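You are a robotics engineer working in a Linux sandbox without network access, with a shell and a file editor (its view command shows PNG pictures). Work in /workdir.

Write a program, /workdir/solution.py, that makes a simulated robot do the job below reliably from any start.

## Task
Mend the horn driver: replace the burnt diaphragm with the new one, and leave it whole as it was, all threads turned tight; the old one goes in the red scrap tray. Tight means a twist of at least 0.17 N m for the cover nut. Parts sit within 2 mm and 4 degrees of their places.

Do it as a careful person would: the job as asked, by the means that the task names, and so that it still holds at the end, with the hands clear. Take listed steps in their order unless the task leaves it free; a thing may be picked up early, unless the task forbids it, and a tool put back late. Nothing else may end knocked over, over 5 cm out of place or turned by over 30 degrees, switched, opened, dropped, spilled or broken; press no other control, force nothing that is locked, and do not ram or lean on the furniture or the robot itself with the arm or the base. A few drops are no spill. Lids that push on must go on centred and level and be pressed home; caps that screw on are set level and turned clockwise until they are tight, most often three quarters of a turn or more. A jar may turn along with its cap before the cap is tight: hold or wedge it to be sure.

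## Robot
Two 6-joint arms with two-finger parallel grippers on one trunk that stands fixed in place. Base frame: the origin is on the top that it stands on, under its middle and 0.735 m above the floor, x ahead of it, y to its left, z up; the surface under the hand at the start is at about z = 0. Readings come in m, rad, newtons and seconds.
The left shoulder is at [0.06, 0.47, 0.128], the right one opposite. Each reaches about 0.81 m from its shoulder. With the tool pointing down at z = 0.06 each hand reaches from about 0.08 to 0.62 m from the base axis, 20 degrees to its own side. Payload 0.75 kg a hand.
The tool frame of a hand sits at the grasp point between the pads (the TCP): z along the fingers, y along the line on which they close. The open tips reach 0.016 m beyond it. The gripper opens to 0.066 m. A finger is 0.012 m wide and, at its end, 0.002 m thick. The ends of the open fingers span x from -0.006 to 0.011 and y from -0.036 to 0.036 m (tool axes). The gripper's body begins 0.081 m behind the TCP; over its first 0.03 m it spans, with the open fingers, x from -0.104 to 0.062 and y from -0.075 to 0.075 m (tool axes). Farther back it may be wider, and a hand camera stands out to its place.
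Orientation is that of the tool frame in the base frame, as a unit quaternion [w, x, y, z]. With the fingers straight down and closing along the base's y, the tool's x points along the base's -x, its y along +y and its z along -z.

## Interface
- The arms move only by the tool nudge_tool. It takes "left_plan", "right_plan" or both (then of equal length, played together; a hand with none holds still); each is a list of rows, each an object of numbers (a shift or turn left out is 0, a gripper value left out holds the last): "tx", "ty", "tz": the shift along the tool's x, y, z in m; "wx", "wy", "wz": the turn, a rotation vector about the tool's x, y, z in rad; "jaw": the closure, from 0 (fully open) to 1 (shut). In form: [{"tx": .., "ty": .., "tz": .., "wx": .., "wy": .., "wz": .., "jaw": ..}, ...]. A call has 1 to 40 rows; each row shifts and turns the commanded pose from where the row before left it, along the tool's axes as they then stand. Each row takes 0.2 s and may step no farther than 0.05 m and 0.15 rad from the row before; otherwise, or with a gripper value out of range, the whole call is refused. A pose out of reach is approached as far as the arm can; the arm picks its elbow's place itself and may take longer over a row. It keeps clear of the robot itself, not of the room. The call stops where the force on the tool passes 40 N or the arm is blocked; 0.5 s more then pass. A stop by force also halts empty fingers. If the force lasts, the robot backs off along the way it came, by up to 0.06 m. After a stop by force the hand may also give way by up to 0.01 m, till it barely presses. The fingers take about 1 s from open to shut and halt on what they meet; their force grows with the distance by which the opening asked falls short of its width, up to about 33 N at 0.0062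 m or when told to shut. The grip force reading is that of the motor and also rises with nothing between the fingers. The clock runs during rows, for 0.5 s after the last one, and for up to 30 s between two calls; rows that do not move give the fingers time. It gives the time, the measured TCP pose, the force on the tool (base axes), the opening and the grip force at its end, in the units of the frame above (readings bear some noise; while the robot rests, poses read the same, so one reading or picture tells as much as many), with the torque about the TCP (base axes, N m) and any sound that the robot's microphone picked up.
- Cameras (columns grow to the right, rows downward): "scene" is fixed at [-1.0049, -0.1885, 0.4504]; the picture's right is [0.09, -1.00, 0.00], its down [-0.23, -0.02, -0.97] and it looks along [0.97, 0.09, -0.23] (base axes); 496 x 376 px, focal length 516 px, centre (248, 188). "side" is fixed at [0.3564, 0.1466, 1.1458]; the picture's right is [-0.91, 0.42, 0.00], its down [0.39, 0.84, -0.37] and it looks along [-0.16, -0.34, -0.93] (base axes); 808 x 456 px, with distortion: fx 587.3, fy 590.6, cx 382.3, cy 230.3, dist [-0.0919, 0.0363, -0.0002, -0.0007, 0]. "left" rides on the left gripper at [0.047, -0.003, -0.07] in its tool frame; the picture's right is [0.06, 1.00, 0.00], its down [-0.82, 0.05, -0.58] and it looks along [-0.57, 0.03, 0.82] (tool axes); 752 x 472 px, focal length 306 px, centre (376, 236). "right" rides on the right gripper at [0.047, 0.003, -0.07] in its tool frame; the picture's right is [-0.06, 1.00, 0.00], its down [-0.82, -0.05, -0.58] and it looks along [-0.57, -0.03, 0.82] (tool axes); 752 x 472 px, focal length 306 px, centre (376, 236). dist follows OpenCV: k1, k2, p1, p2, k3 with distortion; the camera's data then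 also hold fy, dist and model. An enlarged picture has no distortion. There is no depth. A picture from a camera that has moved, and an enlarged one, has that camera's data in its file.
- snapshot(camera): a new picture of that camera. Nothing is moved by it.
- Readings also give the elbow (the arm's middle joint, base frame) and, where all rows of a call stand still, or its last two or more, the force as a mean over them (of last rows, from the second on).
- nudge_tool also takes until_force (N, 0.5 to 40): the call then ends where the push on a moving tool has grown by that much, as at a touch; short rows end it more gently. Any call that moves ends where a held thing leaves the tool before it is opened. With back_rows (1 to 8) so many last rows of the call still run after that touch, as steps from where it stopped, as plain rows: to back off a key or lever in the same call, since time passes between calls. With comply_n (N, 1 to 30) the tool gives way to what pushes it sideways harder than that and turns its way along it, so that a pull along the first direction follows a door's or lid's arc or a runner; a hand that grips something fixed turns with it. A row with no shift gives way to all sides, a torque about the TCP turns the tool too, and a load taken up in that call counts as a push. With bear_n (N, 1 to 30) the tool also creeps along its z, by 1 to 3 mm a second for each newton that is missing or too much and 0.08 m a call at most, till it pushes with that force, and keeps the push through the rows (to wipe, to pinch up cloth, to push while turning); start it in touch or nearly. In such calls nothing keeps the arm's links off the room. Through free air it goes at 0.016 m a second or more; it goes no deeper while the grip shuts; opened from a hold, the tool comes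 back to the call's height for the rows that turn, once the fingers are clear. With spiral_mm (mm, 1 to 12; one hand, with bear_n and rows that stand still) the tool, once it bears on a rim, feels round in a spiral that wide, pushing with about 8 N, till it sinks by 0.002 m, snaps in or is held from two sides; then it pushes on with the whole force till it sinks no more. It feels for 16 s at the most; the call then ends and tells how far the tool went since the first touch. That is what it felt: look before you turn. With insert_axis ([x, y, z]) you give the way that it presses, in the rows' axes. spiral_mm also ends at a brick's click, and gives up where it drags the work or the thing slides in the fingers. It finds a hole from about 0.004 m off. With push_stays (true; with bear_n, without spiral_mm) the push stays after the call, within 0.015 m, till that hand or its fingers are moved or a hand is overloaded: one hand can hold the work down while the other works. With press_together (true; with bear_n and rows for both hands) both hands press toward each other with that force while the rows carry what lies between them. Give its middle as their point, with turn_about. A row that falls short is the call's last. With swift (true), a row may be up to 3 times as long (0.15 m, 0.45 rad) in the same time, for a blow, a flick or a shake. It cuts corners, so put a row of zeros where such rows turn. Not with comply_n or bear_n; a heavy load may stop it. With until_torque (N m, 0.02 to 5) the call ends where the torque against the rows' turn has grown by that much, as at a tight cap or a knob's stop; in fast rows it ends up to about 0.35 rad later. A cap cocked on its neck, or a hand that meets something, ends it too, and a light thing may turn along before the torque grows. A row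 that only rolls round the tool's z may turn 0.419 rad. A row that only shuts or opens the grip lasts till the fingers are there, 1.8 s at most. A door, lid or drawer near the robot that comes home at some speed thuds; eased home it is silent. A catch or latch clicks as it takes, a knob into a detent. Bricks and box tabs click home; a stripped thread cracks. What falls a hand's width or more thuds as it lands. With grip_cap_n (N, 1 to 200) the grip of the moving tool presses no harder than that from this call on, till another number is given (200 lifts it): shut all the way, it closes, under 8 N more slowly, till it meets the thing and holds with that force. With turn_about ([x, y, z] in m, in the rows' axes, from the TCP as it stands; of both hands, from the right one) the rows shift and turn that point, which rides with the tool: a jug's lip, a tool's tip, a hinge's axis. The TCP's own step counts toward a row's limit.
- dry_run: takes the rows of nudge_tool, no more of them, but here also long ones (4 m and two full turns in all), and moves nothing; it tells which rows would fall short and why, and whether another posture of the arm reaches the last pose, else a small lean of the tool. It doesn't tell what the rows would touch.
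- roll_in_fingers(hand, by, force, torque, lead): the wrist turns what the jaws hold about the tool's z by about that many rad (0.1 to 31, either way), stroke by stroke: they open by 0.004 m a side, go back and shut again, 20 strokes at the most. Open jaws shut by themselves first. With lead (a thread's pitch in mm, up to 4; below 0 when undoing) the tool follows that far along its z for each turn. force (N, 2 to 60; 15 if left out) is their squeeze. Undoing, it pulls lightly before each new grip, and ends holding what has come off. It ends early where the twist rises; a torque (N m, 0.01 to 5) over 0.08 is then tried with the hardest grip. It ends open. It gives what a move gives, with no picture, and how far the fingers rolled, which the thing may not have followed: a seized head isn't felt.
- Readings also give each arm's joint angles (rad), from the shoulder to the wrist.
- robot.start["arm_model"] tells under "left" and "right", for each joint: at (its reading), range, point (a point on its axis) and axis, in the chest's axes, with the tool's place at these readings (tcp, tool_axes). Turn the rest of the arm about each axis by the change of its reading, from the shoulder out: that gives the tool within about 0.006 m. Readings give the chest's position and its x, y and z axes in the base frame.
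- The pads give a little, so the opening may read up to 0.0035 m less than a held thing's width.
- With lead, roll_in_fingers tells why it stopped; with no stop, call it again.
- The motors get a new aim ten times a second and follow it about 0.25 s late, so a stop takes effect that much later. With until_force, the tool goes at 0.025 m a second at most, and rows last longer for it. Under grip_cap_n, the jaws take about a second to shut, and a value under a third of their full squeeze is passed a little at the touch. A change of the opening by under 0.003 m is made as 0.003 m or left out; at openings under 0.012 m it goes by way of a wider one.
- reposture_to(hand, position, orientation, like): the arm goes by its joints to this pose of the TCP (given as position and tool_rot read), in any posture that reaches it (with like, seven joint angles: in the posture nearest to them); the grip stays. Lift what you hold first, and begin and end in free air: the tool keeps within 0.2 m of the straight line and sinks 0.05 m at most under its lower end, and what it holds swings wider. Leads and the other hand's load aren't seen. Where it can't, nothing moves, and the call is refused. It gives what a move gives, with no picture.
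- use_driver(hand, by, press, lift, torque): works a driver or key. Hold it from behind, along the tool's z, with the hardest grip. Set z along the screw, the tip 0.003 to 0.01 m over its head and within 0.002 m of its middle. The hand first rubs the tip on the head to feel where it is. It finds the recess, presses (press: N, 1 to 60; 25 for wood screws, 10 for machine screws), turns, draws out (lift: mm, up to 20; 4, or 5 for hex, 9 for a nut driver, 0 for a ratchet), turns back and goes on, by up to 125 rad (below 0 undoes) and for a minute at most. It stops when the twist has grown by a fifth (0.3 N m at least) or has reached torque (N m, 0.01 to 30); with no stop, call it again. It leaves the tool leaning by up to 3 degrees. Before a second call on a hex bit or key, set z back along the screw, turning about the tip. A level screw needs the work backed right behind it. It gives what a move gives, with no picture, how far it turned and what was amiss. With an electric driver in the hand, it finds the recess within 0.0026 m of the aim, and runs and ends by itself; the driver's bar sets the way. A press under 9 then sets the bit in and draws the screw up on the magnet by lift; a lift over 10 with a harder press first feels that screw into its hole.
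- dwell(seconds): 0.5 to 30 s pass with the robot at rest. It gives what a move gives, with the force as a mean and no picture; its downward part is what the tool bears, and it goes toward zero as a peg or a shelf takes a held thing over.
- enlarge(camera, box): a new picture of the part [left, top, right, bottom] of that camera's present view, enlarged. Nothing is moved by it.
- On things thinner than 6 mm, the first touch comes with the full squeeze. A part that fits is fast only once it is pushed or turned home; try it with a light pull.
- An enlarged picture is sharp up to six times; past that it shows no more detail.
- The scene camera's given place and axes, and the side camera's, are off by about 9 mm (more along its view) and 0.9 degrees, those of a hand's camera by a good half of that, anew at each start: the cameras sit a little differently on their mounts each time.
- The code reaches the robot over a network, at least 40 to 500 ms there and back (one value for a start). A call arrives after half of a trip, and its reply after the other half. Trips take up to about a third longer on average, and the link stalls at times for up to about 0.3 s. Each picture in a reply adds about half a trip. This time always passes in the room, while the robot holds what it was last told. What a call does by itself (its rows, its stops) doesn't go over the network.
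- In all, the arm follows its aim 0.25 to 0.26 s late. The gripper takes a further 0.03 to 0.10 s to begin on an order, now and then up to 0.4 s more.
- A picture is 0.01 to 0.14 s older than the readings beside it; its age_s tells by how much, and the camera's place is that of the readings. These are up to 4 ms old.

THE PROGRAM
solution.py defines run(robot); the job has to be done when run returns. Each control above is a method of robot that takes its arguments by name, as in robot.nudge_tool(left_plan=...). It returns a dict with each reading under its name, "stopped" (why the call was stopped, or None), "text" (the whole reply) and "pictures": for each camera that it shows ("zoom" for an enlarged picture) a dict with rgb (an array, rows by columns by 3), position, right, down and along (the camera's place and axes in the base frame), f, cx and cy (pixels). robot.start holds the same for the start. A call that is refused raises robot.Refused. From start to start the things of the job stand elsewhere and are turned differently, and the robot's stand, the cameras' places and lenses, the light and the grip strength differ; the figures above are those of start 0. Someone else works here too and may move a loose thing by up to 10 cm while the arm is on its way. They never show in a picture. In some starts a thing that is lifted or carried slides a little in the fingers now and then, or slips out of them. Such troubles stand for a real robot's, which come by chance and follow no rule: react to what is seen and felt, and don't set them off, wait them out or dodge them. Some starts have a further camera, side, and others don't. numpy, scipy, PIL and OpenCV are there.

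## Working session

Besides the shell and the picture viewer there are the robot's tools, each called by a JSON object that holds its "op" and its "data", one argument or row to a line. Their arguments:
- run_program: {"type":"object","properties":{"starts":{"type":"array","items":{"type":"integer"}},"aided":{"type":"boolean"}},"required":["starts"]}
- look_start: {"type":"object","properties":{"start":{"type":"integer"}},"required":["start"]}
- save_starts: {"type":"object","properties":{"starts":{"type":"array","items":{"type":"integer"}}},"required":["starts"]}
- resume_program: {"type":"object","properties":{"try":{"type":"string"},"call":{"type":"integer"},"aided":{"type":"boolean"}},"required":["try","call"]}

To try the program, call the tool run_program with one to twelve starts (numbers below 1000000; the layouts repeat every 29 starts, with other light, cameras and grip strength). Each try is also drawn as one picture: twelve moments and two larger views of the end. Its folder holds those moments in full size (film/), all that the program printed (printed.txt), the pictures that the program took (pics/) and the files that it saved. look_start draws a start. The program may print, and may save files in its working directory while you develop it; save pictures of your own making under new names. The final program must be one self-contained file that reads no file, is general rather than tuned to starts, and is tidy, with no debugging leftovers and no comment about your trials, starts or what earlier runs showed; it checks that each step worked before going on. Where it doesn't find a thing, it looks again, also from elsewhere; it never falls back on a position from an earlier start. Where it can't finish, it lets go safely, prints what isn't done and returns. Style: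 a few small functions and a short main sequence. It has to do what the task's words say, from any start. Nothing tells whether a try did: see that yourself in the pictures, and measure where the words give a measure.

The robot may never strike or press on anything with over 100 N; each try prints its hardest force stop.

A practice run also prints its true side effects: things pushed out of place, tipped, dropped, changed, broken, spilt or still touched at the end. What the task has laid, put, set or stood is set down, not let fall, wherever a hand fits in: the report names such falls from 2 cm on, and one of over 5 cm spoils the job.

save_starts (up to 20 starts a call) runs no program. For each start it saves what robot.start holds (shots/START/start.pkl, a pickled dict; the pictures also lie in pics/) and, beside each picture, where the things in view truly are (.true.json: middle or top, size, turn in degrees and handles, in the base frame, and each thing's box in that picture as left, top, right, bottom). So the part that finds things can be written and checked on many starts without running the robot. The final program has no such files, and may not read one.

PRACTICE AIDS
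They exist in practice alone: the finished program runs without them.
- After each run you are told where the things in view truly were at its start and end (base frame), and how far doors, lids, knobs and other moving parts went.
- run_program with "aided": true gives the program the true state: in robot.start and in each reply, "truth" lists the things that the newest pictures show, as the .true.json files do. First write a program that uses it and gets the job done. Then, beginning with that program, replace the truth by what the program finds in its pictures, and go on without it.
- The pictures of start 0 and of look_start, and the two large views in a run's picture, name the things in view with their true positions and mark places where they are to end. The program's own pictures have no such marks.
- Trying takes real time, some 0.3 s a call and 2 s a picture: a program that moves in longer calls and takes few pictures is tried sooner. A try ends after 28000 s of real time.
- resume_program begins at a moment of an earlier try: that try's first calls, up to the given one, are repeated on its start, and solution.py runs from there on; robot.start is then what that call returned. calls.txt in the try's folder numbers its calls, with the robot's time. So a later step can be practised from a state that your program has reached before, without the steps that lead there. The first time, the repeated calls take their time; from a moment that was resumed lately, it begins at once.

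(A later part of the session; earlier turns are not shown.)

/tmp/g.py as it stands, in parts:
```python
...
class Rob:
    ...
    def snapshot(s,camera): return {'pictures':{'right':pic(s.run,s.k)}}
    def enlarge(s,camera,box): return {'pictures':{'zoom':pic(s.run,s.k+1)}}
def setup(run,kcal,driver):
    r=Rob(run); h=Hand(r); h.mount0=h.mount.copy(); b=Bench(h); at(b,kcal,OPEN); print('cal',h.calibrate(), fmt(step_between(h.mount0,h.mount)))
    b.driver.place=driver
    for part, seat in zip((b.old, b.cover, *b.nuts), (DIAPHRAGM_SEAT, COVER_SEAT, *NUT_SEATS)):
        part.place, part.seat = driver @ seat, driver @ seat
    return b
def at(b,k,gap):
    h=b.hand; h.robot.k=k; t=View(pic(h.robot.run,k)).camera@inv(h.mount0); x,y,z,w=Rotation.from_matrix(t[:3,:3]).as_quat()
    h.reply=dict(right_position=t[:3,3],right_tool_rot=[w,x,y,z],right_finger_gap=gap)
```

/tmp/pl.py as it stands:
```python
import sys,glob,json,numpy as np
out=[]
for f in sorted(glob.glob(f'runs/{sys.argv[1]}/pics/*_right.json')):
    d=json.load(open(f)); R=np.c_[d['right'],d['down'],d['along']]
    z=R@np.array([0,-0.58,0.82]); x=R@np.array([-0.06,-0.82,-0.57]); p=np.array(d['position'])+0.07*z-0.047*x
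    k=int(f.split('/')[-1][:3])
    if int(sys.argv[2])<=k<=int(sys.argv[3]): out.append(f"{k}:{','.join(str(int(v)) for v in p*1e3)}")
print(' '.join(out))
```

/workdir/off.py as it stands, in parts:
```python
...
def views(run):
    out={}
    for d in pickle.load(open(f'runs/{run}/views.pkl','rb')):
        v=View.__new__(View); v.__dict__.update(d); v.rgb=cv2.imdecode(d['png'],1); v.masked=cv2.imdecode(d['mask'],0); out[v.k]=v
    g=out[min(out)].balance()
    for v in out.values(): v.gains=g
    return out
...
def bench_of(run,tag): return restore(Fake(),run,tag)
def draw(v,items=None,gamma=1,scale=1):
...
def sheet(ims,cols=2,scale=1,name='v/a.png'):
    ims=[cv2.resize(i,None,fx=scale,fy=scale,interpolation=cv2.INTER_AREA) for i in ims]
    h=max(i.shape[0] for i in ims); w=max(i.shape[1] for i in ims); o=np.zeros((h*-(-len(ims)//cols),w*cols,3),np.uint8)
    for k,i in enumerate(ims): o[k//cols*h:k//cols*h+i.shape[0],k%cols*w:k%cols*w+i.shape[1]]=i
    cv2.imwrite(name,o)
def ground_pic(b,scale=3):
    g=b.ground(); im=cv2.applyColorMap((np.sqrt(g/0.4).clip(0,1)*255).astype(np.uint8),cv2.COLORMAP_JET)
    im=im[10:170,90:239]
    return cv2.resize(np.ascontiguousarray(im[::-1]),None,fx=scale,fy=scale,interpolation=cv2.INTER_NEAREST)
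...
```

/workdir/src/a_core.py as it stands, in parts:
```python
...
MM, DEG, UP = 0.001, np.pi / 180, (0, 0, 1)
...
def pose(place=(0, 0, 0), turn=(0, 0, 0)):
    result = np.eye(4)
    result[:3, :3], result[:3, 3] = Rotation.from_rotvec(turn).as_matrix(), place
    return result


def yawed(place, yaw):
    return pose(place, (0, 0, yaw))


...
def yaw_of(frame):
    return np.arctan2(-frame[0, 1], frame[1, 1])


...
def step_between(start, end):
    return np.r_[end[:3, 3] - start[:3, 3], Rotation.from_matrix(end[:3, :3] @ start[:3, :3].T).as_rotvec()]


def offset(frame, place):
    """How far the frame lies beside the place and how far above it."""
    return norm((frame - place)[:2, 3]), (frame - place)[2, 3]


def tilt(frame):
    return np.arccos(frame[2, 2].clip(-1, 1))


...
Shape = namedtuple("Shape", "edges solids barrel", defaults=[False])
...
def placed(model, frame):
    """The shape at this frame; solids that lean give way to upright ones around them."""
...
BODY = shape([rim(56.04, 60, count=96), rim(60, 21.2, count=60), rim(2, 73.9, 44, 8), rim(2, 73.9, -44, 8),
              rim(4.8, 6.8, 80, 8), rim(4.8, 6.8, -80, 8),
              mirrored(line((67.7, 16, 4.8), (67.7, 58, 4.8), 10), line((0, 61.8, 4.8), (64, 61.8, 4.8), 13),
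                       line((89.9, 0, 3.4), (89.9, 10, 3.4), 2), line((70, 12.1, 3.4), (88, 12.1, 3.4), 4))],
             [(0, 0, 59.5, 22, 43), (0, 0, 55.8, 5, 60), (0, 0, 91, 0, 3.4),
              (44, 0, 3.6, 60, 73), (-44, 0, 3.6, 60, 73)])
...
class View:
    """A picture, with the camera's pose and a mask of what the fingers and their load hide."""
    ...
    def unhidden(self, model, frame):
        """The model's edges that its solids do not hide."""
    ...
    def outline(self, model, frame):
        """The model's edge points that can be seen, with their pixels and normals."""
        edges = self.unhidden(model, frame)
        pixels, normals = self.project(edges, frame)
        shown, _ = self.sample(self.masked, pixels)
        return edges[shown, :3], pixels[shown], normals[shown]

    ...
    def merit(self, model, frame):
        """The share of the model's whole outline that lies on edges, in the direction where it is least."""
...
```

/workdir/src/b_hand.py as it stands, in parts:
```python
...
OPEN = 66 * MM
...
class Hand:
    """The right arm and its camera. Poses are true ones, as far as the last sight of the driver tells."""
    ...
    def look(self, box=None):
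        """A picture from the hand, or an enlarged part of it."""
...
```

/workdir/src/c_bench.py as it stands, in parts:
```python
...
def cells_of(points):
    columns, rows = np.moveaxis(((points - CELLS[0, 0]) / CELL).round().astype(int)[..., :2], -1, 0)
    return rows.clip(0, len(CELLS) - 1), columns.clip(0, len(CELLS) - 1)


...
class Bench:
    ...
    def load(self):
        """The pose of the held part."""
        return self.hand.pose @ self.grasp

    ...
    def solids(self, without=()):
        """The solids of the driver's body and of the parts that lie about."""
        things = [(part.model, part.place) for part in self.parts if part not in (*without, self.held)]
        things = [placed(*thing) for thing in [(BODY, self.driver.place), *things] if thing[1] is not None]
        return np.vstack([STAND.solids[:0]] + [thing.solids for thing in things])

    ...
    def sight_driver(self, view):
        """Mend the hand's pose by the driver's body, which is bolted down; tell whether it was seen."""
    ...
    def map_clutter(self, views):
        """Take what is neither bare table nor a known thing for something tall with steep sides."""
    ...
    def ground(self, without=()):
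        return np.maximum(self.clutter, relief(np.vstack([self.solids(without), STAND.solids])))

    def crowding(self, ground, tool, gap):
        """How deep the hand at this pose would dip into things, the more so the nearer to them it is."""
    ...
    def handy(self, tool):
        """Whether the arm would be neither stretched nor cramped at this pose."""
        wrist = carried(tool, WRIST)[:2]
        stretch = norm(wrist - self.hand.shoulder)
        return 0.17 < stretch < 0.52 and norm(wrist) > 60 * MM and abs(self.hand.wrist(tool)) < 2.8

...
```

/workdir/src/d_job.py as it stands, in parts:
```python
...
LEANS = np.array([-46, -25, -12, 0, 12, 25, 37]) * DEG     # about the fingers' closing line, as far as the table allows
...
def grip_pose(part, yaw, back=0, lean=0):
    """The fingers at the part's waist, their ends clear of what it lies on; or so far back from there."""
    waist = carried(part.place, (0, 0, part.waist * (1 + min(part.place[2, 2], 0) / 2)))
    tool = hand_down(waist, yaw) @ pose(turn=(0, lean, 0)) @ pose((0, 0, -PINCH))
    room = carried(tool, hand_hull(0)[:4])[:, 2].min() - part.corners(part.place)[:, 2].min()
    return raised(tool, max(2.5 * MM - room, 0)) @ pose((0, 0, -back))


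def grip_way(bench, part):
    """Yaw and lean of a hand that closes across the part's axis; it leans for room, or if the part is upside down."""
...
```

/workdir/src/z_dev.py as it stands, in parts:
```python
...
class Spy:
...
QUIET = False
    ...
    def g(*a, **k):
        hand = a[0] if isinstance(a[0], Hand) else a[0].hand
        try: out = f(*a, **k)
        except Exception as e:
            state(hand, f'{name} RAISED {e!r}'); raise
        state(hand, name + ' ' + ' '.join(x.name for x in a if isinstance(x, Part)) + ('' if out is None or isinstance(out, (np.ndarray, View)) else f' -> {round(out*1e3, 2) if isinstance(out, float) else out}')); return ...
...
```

View /workdir/v/a.png

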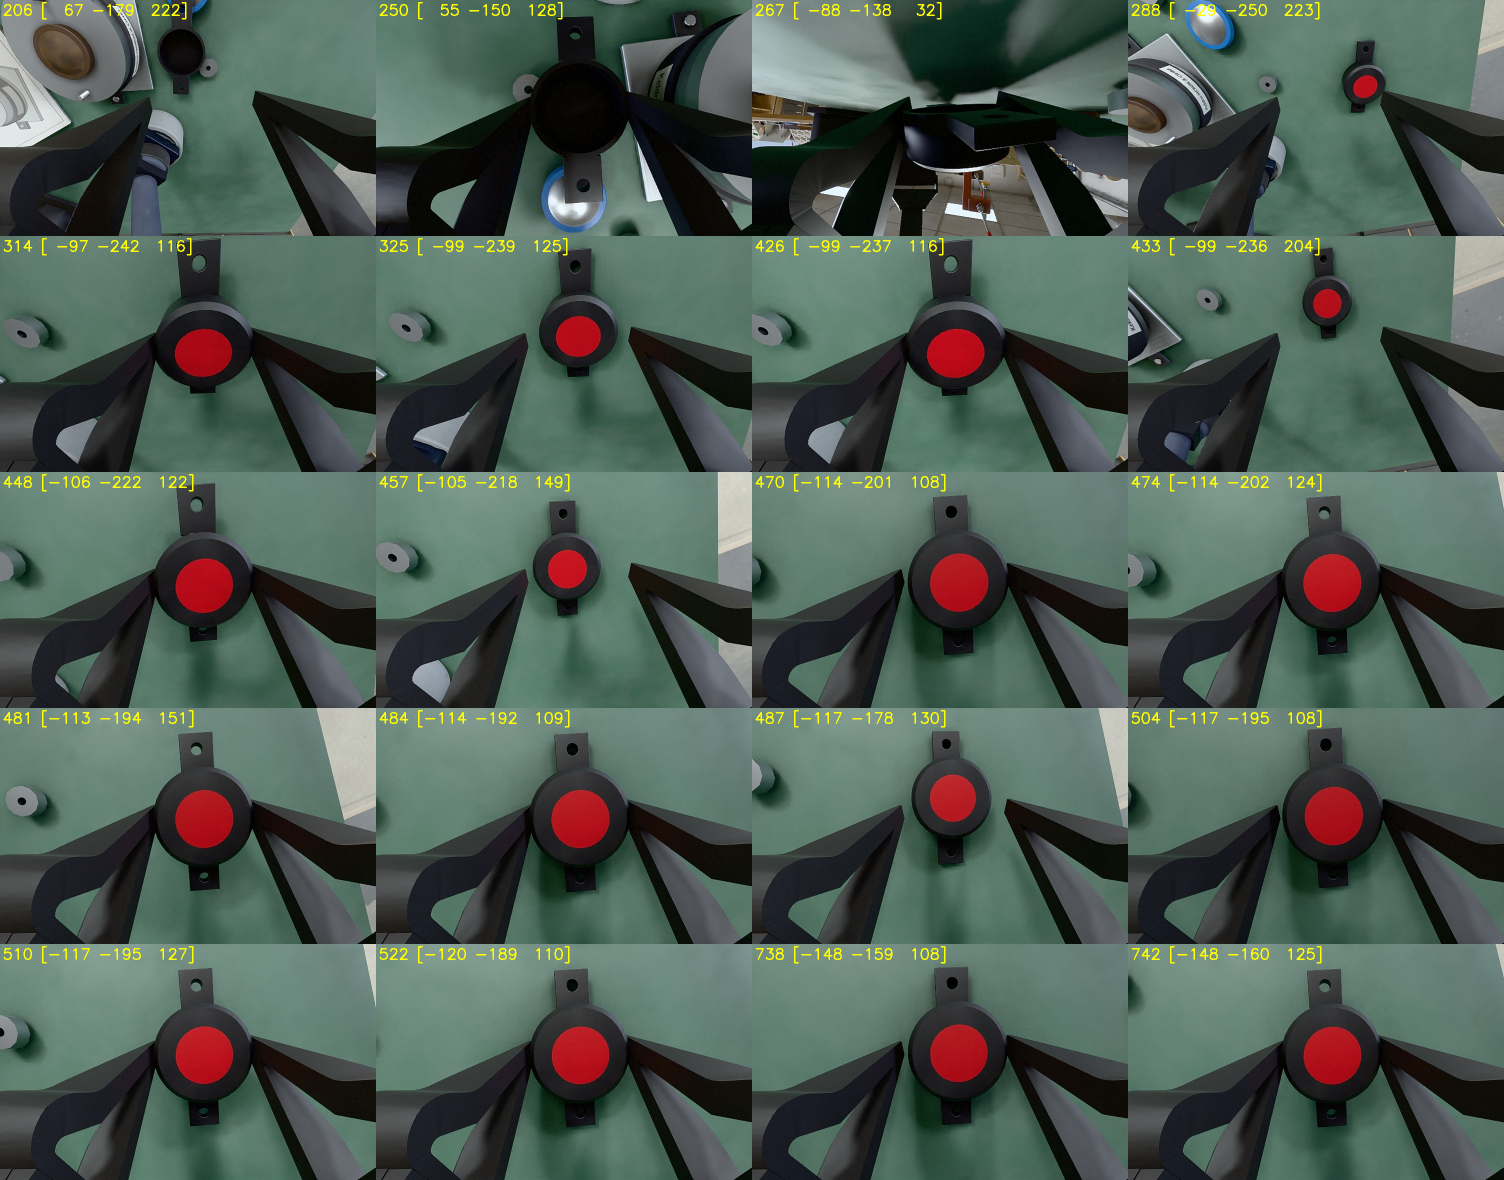

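```bash
cd /workdir && export OMP_NUM_THREADS=1 && python3 - <<'E'
import pickle,glob,numpy as np
S=pickle.load(open(glob.glob('shots/*/start.pkl')[0],'rb')); m=S['arm_model']['right']
for k in m: print(k,m[k])
for p in [(-111,-198),(-114,-194),(-117,-196),(-121,-184),(-137,-169),(-159,-152)]: print(p, np.degrees(np.arctan2(p[1]+470,p[0]-60)).round(1))
E
grep -h "dry_run" runs/03[3-6]*/trace.txt | sed 's/[0-9.]\+/N/g' | sort | uniq -c | sort -rn | head -5
python3 - <<'E'
import pickle,glob,collections,re
c=collections.Counter()
for f in glob.glob('/workdir/runs/03[3-6]*/log.pkl'):
    for n,kw,r in pickle.load(open(f,'rb')):
        if n=='dry_run' and 'every row' not in r['text']: c[re.sub(r'[-0-9.]+','N',r['text'])[:420]]+=1
for t,n in c.most_common(6): print(n,t.replace('\n',' | '))
E
```

```text
at [0.62413, -0.22218, 0.0, 1.38946, -0.00105, 1.98671, 0.62273]
range [[-3.05433, 3.05433], [-1.81514, 1.22173], [0.0, 0.0], [0.03491, 3.10669], [-3.05433, 3.05433], [-1.8326, 2.19911], [-3.05433, 3.05433]]
point [[0.06, -0.47, -0.048], [0.06, -0.47, 0.0], [0.06, -0.47, 0.0], [0.0535, -0.4747, 0.3058], [0.2028, -0.3672, 0.3843], [0.2774, -0.3135, 0.4236], [0.2764, -0.3143, 0.3188]]
axis [[0.0, 0.0, 1.0], [-0.5844, 0.8115, 0.0], [0.0, 0.0, 0.0], [-0.5844, 0.8115, 0.0], [0.7463, 0.5374, 0.3926], [-0.584, 0.8117, -0.001], [-0.0095, -0.0081, -0.9999]]
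slides [False, False, False, False, False, False, False]
tcp [0.2756, -0.3151, 0.2238]
tool_axes [[-1.0, -0.0001, 0.0087], [-0.0002, 1.0, -0.0081], [-0.0087, -0.0081, -0.9999]]
(-111, -198) 122.2
(-114, -194) 122.2
(-117, -196) 122.9
(-121, -184) 122.3
(-137, -169) 123.2
(-159, -152) 124.6
   2878     dry_run  row N, N, N (row N: the arm is stretched; short by N m and N rad; no clea
   2078     dry_run  row N, N, N (row N: joint N at its end (N is at the shoulder); short by N m a
   1920     dry_run  row N, N, N (row N: the arm can't take that pose from this posture; short by N
   1831     dry_run  row N, N, N (row N: the arm is stretched; short by N m and N rad; another
   1716     dry_run  row N, N, N (row N: the arm is stretched; short by N m and N rad; no clear
2948 right hand would fall short: row N, N, N (row N: the arm is stretched; short by N m and N rad; no clear posture reaches the last pose from here)
2251 right hand would fall short: row N, N, N (row N: the arm is stretched; short by N m and N rad; another posture of the arm reaches the last pose)
1698 right hand would fall short: row N, N, N (row N: joint N at its end (N is at the shoulder); short by N m and N rad; another posture of the arm reaches the last pose)
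1660 right hand would fall short: row N, N, N (row N: the arm can't take that pose from this posture; short by N m and N rad; another posture of the arm reaches the last pose)
1650 right hand would fall short: row N, N, N (row N: the arm is stretched; short by N m and N rad; no clear posture reaches the last pose from here; it does with the tool turned by [N, N, N] rad about the base axes)
1037 right hand would fall short: row N, N (row N: the arm is stretched; short by N m and N rad; another posture of the arm reaches the last pose)
```

```bash
cd /workdir && export OMP_NUM_THREADS=1 && awk '{printf "%s", substr($4,1,1)} NR%100==0{print " "NR}' runs/041_start1060/calls.txt | tail -6; echo; python3 /tmp/pl.py 041_start1060 0 60; cat > /tmp/g2.py <<'E'
exec(open('/tmp/g.py').read())
run='041_start1060'; ks=[int(f.split('/')[-1][:3]) for f in sorted(glob.glob(f'runs/{run}/pics/*_right.json'))]
b=setup(run,ks[1],yawed((0.145,-0.074,0),-45*DEG)); V=[]
for k in ks[2:]:
    at(b,k,OPEN)
    if b.hand.pose[2,3]<.25: break
    v=b.hand.look(); ok=b.sight_driver(v); V.append(v); print(k,ok,end='; ')
b.tray.place=yawed((.293,-.237,0),-45*DEG); b.new.place=yawed((.095,-.182,0),0); b.map_clutter(V[3:])
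b.nuts[0].place=yawed((.015,-.149,0),0); b.nuts[1].place=yawed((.16,-.205,0),0); b.new.place=b.new.seat; b.old.place=yawed((.29,-.245,.004),0)
im=ground_pic(b,5)
for xy,yaw,k in (((-.114,-.196),108,421),((-.118,-.196),112,445),((-.137,-.172),113,588),((-.159,-.152),114,751)):
    b.cover.place=yawed((*xy,0),yaw*DEG); at(b,k,OPEN); g=b.ground([b.cover]); print('\n',xy)
    for y in (yaw*DEG,yaw*DEG-np.pi):
        print('  ',round(y/DEG),[ (round(l/DEG),round(sum(b.crowding(g,grip_pose(b.cover,y,back,l),OPEN) for back in (0,.04)),4),int(b.handy(grip_pose(b.cover,y,0,l)))) for l in LEANS])
    r,c=cells_of(np.array([*xy,0])); cv2.circle(im,(int(c-90)*5,int(169-r)*5),6,(255,255,255),-1)
cv2.imwrite('v/a.png',im); pickle.dump(b.clutter,open('/tmp/cl1060.pkl','wb'))
E
python3 /tmp/g2.py | sed 's/np.float64//g'
```

```text
dnnsnsnnnnsnnnsnddddnnnnnnnsnnsnnsndddddddnnnnnsnnsendddnnsndddsnsnnsnnnnnnsddddnsnnnnsndddnnnnsnsnn 300
nnsnnnnnsdddnnnnsdnsnnnnsndddnnnsnsnnnnsnnnnnnsddnnnnsnsnsnsnsnsnnsndddnnnnsnsnsnnnnsddnnnsndddnsnsn 400
nnsnnsnddddnnnsndddnsnsnnnsnnnsnddddnsnnsnnsndddddnnsnnsnnnnsnnnnsnddddddnsnnsnnsndddddnnsnsnnnnsnnn 500
snddddnsnnsnnsndddddnnsnsnnsnnnsnddddnsnnsnnsndddnnsnsnnnsnnnnnsnddddnsnnsnnsndddnnsnsnnnnsnnnsndddd 600
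nsnnsnnsndddnnsnsnnnnsnnnnnnsnddddnsnnsnnsnddddddnnsnsnnsnnnnnnsnddddnsnnsnnsndddnnsnsnnsnnnsddddnsn 700
nsnnsnn
0:352,-377,305 4:128,-195,309 7:128,-195,309 11:107,-244,308 14:153,-101,310 20:133,-140,309 25:200,-119,310 32:217,-50,307 38:97,-20,309 44:78,-87,309 49:115,-36,135 52:117,-39,104 54:118,-38,84 60:118,-40,87Traceback (most recent call last):
  File "/tmp/g2.py", line 3, in <module>
    b=setup(run,ks[1],yawed((0.145,-0.074,0),-45*DEG)); V=[]
  File "<string>", line 14, in setup
  File "<string>", line 690, in calibrate
  File "<string>", line 1424, in _spy_look
  File "<string>", line 669, in look
  File "<string>", line 12, in enlarge
  File "<string>", line 6, in pic
IndexError: list index out of range
```

```bash
cd /workdir && export OMP_NUM_THREADS=1 && ls runs/041_start1060/pics/*.png | head -9 | xargs -n1 basename | tr '\n' ' '; sed -i "s/def enlarge(s,camera,box): return {'pictures':{'zoom':pic(s.run,s.k+1)}}/def enlarge(s,camera,box): return {'pictures':{'zoom':pic(s.run,int(sorted(glob.glob(f'runs\/{s.run}\/pics\/*zoom.png'))[0].split('\/')[-1][:3]))}}/" /tmp/g.py; python3 /tmp/g2.py | sed 's/np.float64//g'
```

```text
000_left.png 000_right.png 000_scene.png 000_side.png 004_right.png 006_zoom.png 007_right.png 011_right.png 014_right.png cal True [ 2.92 -8.38 -0.53] mm [0.47 0.44 0.54] deg
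7 True; 11 True; 14 True; 20 True; 25 True; 32 True; 38 True; 44 True; 
 (-0.114, -0.196)
   108 [(-46, (0.0), 1), (-25, (0.0), 1), (-12, (0.0), 1), (0, (0.0), 1), (12, (0.0), 1), (25, (0.0), 1), (37, (0.0), 1)]
   -72 [(-46, (0.0), 0), (-25, (0.0), 0), (-12, (0.0), 0), (0, (0.0), 0), (12, (0.0), 0), (25, (0.0), 0), (37, (0.0), 0)]

 (-0.118, -0.196)
   112 [(-46, (0.0), 1), (-25, (0.0), 1), (-12, (0.0), 1), (0, (0.0), 1), (12, (0.0), 1), (25, (0.0), 1), (37, (0.0), 1)]
   -68 [(-46, (0.0), 0), (-25, (0.0), 0), (-12, (0.0), 0), (0, (0.0), 0), (12, (0.0), 0), (25, (0.0), 0), (37, (0.0), 0)]

 (-0.137, -0.172)
   113 [(-46, (0.0), 1), (-25, (0.0), 1), (-12, (0.0), 1), (0, (0.0), 1), (12, (0.0), 1), (25, (0.0), 1), (37, (0.0), 1)]
   -67 [(-46, (0.0), 0), (-25, (0.0), 0), (-12, (0.0), 0), (0, (0.0), 0), (12, (0.0), 0), (25, (0.0), 0), (37, (0.0), 0)]

 (-0.159, -0.152)
   114 [(-46, (0.0), 1), (-25, (0.0), 1), (-12, (0.0), 1), (0, (0.0), 1), (12, (0.0), 1), (25, (0.0), 1), (37, (0.0), 1)]
   -66 [(-46, (0.0), 0), (-25, (0.0), 0), (-12, (0.0), 0), (0, (0.0), 0), (12, (0.0), 0), (25, (0.0), 0), (37, (0.0), 0)]
```

View /workdir/v/a.png

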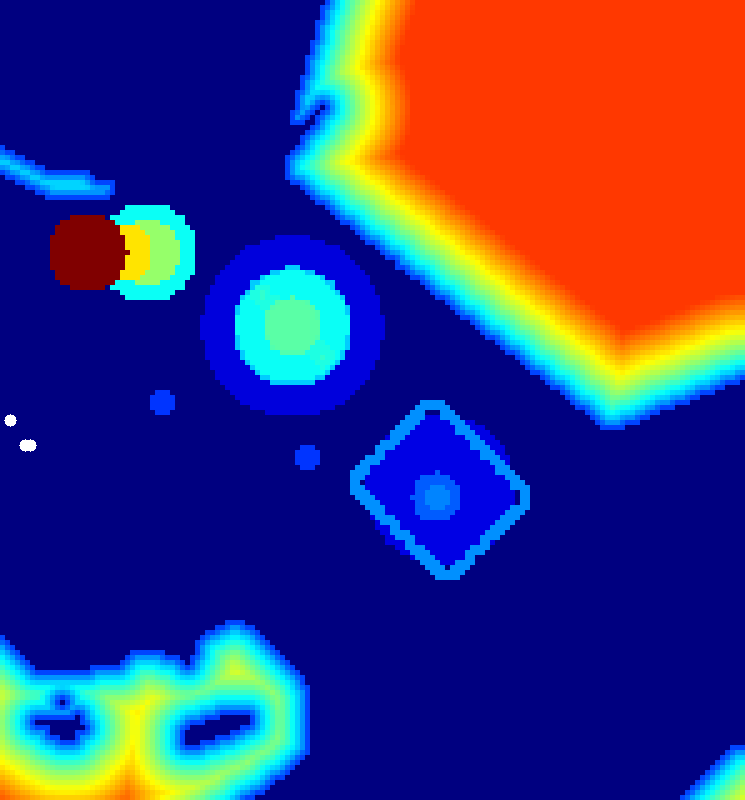

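```bash
cd /workdir && export OMP_NUM_THREADS=1 && cat > /tmp/al.py <<'E'
exec(open('/tmp/g.py').read())
run=sys.argv[1]; m0=Hand(Rob(run)).mount
fs=[f for f in sorted(glob.glob(f'runs/{run}/pics/*.json')) if not f.split('/')[-1].startswith('000')]; i=0; s=''; out=[]
for l in open(f'runs/{run}/calls.txt'):
    w=l.split()
    if len(w)<4 or not w[0].isdigit(): continue
    if w[3] in('snapshot','enlarge'):
        f=fs[i]; i+=1; k=int(f.split('/')[-1][:3]); d=json.load(open(f)); d['rgb']=np.zeros((2,2,3)); t=View(d).camera@inv(m0)
        if int(sys.argv[2])<=k<=int(sys.argv[3]): out.append(f"{s} [{k} c{w[0]} {','.join(str(int(v)) for v in t[:3,3]*1e3)} y{yaw_of(t)/DEG:.0f} L{180-tilt(t)/DEG:.0f}]")
        s=''
    else: s+=w[3][0]
print(' '.join(out))
E
python3 /tmp/al.py 041_start1060 405 600 | fold -w 220
```

```text
n [405 c364 148,-73,79 y-48 L3] nn [408 c367 149,-71,102 y-48 L3] ndddnnnn [417 c376 -112,-198,62 y114 L3] n [419 c378 -110,-191,41 y114 L3] n [421 c380 -111,-191,24 y113 L3] nnnn [426 c385 -111,-193,43 y113 L3] ddnnn [4
33 c391 -110,-191,131 y113 L3] ndddn [439 c397 -117,-182,61 y116 L13] n [441 c399 -115,-188,40 y115 L13] nnn [445 c403 -114,-194,24 y115 L13] nn [448 c406 -115,-192,41 y116 L13] nddddnnn [457 c415 -117,-192,67 y116 L15] 
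ndddn [463 c421 -121,-173,58 y115 L26] n [465 c423 -116,-181,39 y115 L27] nnn [470 c427 -113,-189,22 y115 L27] nnn [474 c431 -114,-190,38 y115 L27] nddddn [481 c438 -116,-186,65 y115 L29] nn [484 c441 -117,-184,23 y114 L
28] nn [487 c444 -121,-171,45 y116 L29] ndddddnn [496 c453 -124,-167,61 y114 L26] nn [499 c456 -120,-174,40 y115 L26] nnnn [504 c461 -118,-182,22 y115 L26] nnnn [510 c466 -118,-183,42 y115 L27] nddddddn [519 c475 -122,-1
81,65 y115 L28] nn [522 c478 -124,-180,24 y114 L28] nn [525 c481 -128,-168,44 y115 L29] ndddddnn [534 c490 -131,-164,59 y115 L26] n [536 c492 -126,-172,39 y115 L26] nnnn [541 c497 -124,-178,23 y115 L25] nnn [545 c501 -12
5,-180,42 y115 L26] nddddn [553 c508 -126,-175,66 y115 L27] nn [556 c511 -129,-174,24 y115 L27] nn [559 c514 -132,-164,43 y115 L28] ndddddnn [568 c523 -137,-158,59 y115 L26] n [570 c525 -133,-165,40 y115 L26] nn [573 c52
8 -129,-173,22 y115 L26] nnn [577 c532 -131,-173,40 y115 L26] nddddn [584 c539 -133,-168,66 y115 L27] nn [588 c542 -134,-168,23 y114 L27] nn [591 c545 -137,-157,44 y116 L28] ndddnn [598 c552 -140,-154,56 y114 L27] n [600
 c554 -136,-160,41 y114 L27]
```

```bash
cd /workdir && export OMP_NUM_THREADS=1 && cat > /tmp/g3.py <<'E'
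exec(open('/tmp/g.py').read())
run='041_start1060'
b=setup(run,4,yawed((0.145,-0.074,0),-45*DEG))
b.nuts[0].place=yawed((.015,-.149,0),0); b.nuts[1].place=yawed((.16,-.205,0),0); b.new.place=b.new.seat; b.old.place=yawed((.29,-.245,.004),0); b.cover.place=yawed((-.114,-.196,0),113*DEG)
ims=[]
for k in (395,408,433,457):
    at(b,k,OPEN); v=b.hand.look(); ok=b.sight_driver(v)
    body=Shape(BODY.edges, placed(Shape(BODY.edges, b.solids()), inv(b.driver.place)).solids)
    print(k,ok,[round(f[2],2) for f in v.fits],'pts',len(v.outline(body,b.driver.place)[0]),'of',len(v.unhidden(body,b.driver.place)),'merit',round(v.merit(body,b.driver.place),2),fmt(b.hand.error)); ims.append(draw(v,[(body,b.driver.place)],gamma=.7))
sheet(ims[2:],2)
E
python3 /tmp/g3.py
```

```text
cal True [ 2.92 -8.38 -0.53] mm [0.47 0.44 0.54] deg
395 True [np.float64(0.83), np.float64(0.88)] pts 106 of 164 merit 0.51 [-3.34 -0.24  0.94] mm [0.98 2.42 2.76] deg
408 True [np.float64(0.95)] pts 106 of 164 merit 0.56 [-3.23 -0.29  0.91] mm [1.05 2.41 2.82] deg
433 True [np.float64(0.58), np.float64(0.87)] pts 67 of 235 merit 0.22 [-2.74 -3.87 -2.07] mm [-1.04  2.38  2.89] deg
457 False [0.0, 0.0] pts 0 of 232 merit 0.0 [-2.74 -3.87 -2.07] mm [-1.04  2.38  2.89] deg
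```

View /workdir/v/a.png

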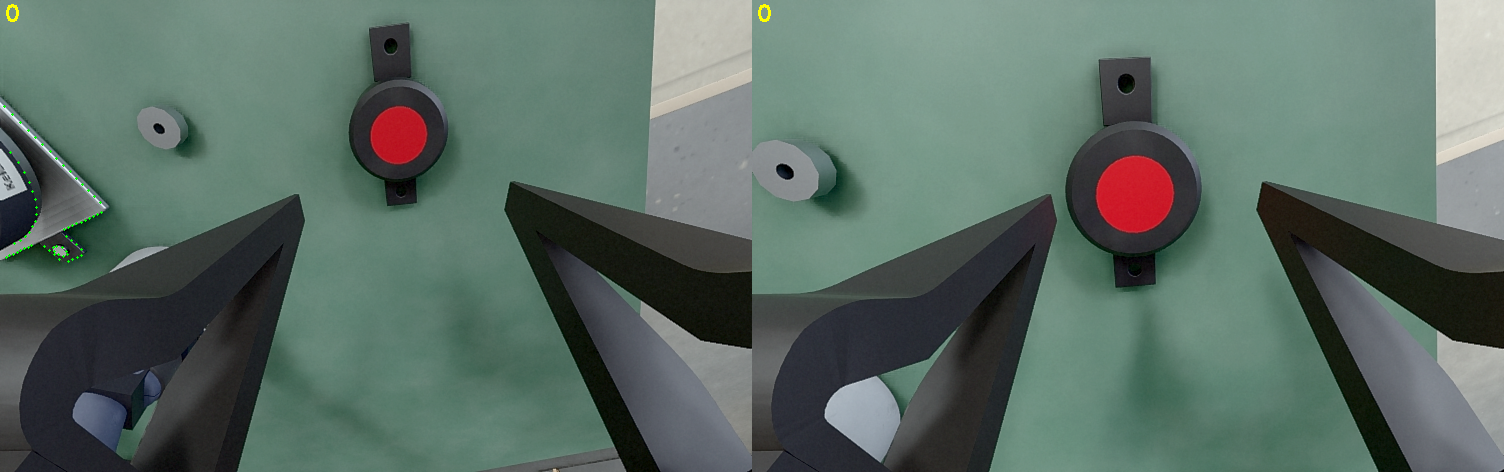

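```bash
cd /workdir && export OMP_NUM_THREADS=1 && cat > /tmp/g4.py <<'E'
exec(open('/tmp/g.py').read())
b=setup('041_start1060',4,yawed((0.145,-0.074,0),-45*DEG)); at(b,487,OPEN); b.hand.reaches=lambda *a:True
for z in (0,-8,-10,-11,-12,-14):
    b.cover.place=yawed((-.118,-.19,z*MM),113*DEG); print('cover z',z,'->',np.round(np.array(grip_way(b,b.cover))/DEG))
E
python3 /tmp/g4.py; cat > /tmp/g5.py <<'E'
exec(open('off.py').read()); QUIET=True
rows=[]
for f in sorted(glob.glob('runs/033_*/views.pkl')):
    run=f.split('/')[1]
    try: place=bench_of(run,0).driver.place
    except Exception: continue
    for d in pickle.load(open(f,'rb')):
        fits=[x for x in d.get('fits',[]) if x[3]=='sight_driver']
        if not fits or d['k']<15: continue
        v=View.__new__(View); v.__dict__.update(d); v.masked=cv2.imdecode(d['mask'],0)
        t0,t1=[c@inv(d['mount']) for c in (d['camera0'],d['camera'])]
        if offset(t0,place)[0]<60*MM or max(x[2] for x in fits)<=.55: continue
        v.camera=d['camera0']; s=step_between(t0,t1)
        rows.append((len(v.outline(BODY,place)[0])/len(v.unhidden(BODY,place)),offset(t0,place)[0]/MM,t0[2,3]/MM,abs(s[2])/MM,norm(s[:3])/MM,norm(s[3:])/DEG,d['k']<45))
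R=np.array(rows); print('survey shares',np.percentile(R[R[:,6]>0,0],[0,5,50]))
for a,c in ((0,.2),(.2,.3),(.3,.4),(.4,.5),(.5,.6),(.6,.8),(.8,1.01)):
    r=R[(R[:,0]>=a)&(R[:,0]<c)]
    if len(r): print(a,c,'n',len(r),'dist',np.median(r[:,1]).round(),'dz',np.percentile(r[:,3],[50,90,100]),'d',np.percentile(r[:,4],[50,90,100]),'turn',np.percentile(r[:,5],[50,90,100]))
E
python3 /tmp/g5.py
```

```text
cal True [ 2.92 -8.38 -0.53] mm [0.47 0.44 0.54] deg
cover z 0 -> [113.   0.]
cover z -8 -> [113.   0.]
cover z -10 -> [113.   0.]
cover z -11 -> [113.   0.]
cover z -12 -> [113.  12.]
cover z -14 -> [113.  25.]
survey shares [1. 1. 1.]
0 0.2 n 11 dist 163.0 dz [1.08 2.99 6.14] d [3.31 6.73 6.96] turn [0.41 1.11 1.86]
0.2 0.3 n 5 dist 149.0 dz [1.09 6.03 8.13] d [10.69 17.61 21.77] turn [3.32 5.31 5.37]
0.3 0.4 n 12 dist 214.0 dz [ 1.76  3.97 12.08] d [ 3.6  17.13 19.93] turn [0.7  1.74 4.97]
0.4 0.5 n 11 dist 141.0 dz [ 0.86  2.74 14.46] d [ 1.95  9.48 20.76] turn [0.58 1.67 2.45]
0.5 0.6 n 18 dist 140.0 dz [0.73 2.94 4.23] d [ 1.57  6.59 13.86] turn [0.52 1.81 4.94]
0.6 0.8 n 33 dist 142.0 dz [ 0.77  1.64 11.81] d [ 1.6   4.77 22.35] turn [0.42 1.04 7.23]
0.8 1.01 n 139 dist 71.0 dz [0.56 1.46 4.3 ] d [ 1.52  3.74 18.99] turn [0.4  0.9  1.57]
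```

```bash
cd /workdir && cmp solution.py old/final_v3.py && echo same && grep -n "def crowding" -A 25 src/c_bench.py && grep -n "def overlook" -A 30 src/c_bench.py && cat /tmp/g4.py && cat final.sh
```

```text
same
259:    def crowding(self, ground, tool, gap):
260-        """How deep the hand at this pose would dip into things, the more so the nearer to them it is."""
261-        hull = hand_hull(gap)
262-        points = carried(tool, hull) - np.outer(hull[:, 2] < -50 * MM, (0, 0, 10 * MM))
263-        if self.held:
264-            points = np.r_[points, self.held.corners(tool @ self.grasp)]
265-        ring = rim(1, 0, count=8)[:, :3]
266-        return sum(weight * (ground[cells_of(points[:, None] + margin * ring)] - points[:, 2:]).clip(0).sum() / 800
267-                   for margin, weight in ((3 * MM, 30), (10 * MM, 5), (20 * MM, 1)))
268-
269-    def travel(self, goal):
270-        """Go to the goal by the lowest way that has room."""
271-        ground = self.ground()
272-
273-        def cost(height):
274-            up, down = self.hand.route(goal, height)
275-            step = self.hand.crossing(up[-1], down[0])
276-            way = [*up[:-1], *[moved(up[-1], share * step) for share in np.linspace(0, 1, 12)], *down[1:]]
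277-            return sum(self.crowding(ground, tool, self.hand.gap) for tool in way) + 0.01 * height
278-        heights = sorted(np.linspace(CARRY, HIGH, 6), key=cost)
279-        self.hand.travel(goal, next((height for height in heights if self.hand.reaches(goal, [height])), heights[0]))
280-
281-    def handy(self, tool):
282-        """Whether the arm would be neither stretched nor cramped at this pose."""
283-        wrist = carried(tool, WRIST)[:2]
284-        stretch = norm(wrist - self.hand.shoulder)
182:    def overlook(self):
183-        view = self.hand.look()
184-        self.sight_driver(view)
185-        return view
186-
187-    def find(self, part, views):
188-        """Look for a part in these pictures and then from elsewhere, and note where it is."""
189-        rings = [(self.hand.pose, 0.18, 0.07), (self.hand.pose, HIGH, 0.07), (self.driver.place, HIGH, -0.08)]
190-        seen = self.spot(part, chain(views, *[self.viewpoints(*ring) for ring in rings]))
191-        if seen is None:
192-            raise Trouble(f"the {part.name} is not to be found")
193-        part.note(levelled(seen) if abs(seen[2, 2]) > 0.94 else seen)     # from afar, a slight tilt does not show truly
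194-
195-    def inspect(self, part):
196-        """See from close by how a part lies that was found from afar."""
197-        view = self.look()
198-        self.sees(part, view, 20)
199-        middle = part.middle(part.place)
200-        merit, seen = examine(part, view, (*middle[:2], self.footing(part, middle)), 6)
201-        if merit > max(view.merit(part.model, part.place) + 0.15, 0.5):
202-            part.note(seen)
203-        part.stray = False
204-
205-    def find_driver(self):
206-        calibrated = False
207-        self.hand.jaws(OPEN)
208-        for lookout in LOOKOUTS:
209-            self.hand.travel(hand_down((*lookout, HIGH), 0), HIGH)
210-            calibrated = calibrated or self.hand.calibrate()
211-            view = self.hand.look()
212-            seen = self.spot(self.driver, [view], 20) if calibrated else None
exec(open('/tmp/g.py').read())
b=setup('041_start1060',4,yawed((0.145,-0.074,0),-45*DEG)); at(b,487,OPEN); b.hand.reaches=lambda *a:True
for z in (0,-8,-10,-11,-12,-14):
    b.cover.place=yawed((-.118,-.19,z*MM),113*DEG); print('cover z',z,'->',np.round(np.array(grip_way(b,b.cover))/DEG))
#!/bin/bash
cd /workdir/src; cat a_core.py b_hand.py c_bench.py d_job.py > ../solution.py; python3 /tmp/names.py ../solution.py x; awk 'length>120{print FNR": "length}' ../solution.py; wc -l ../solution.py
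```

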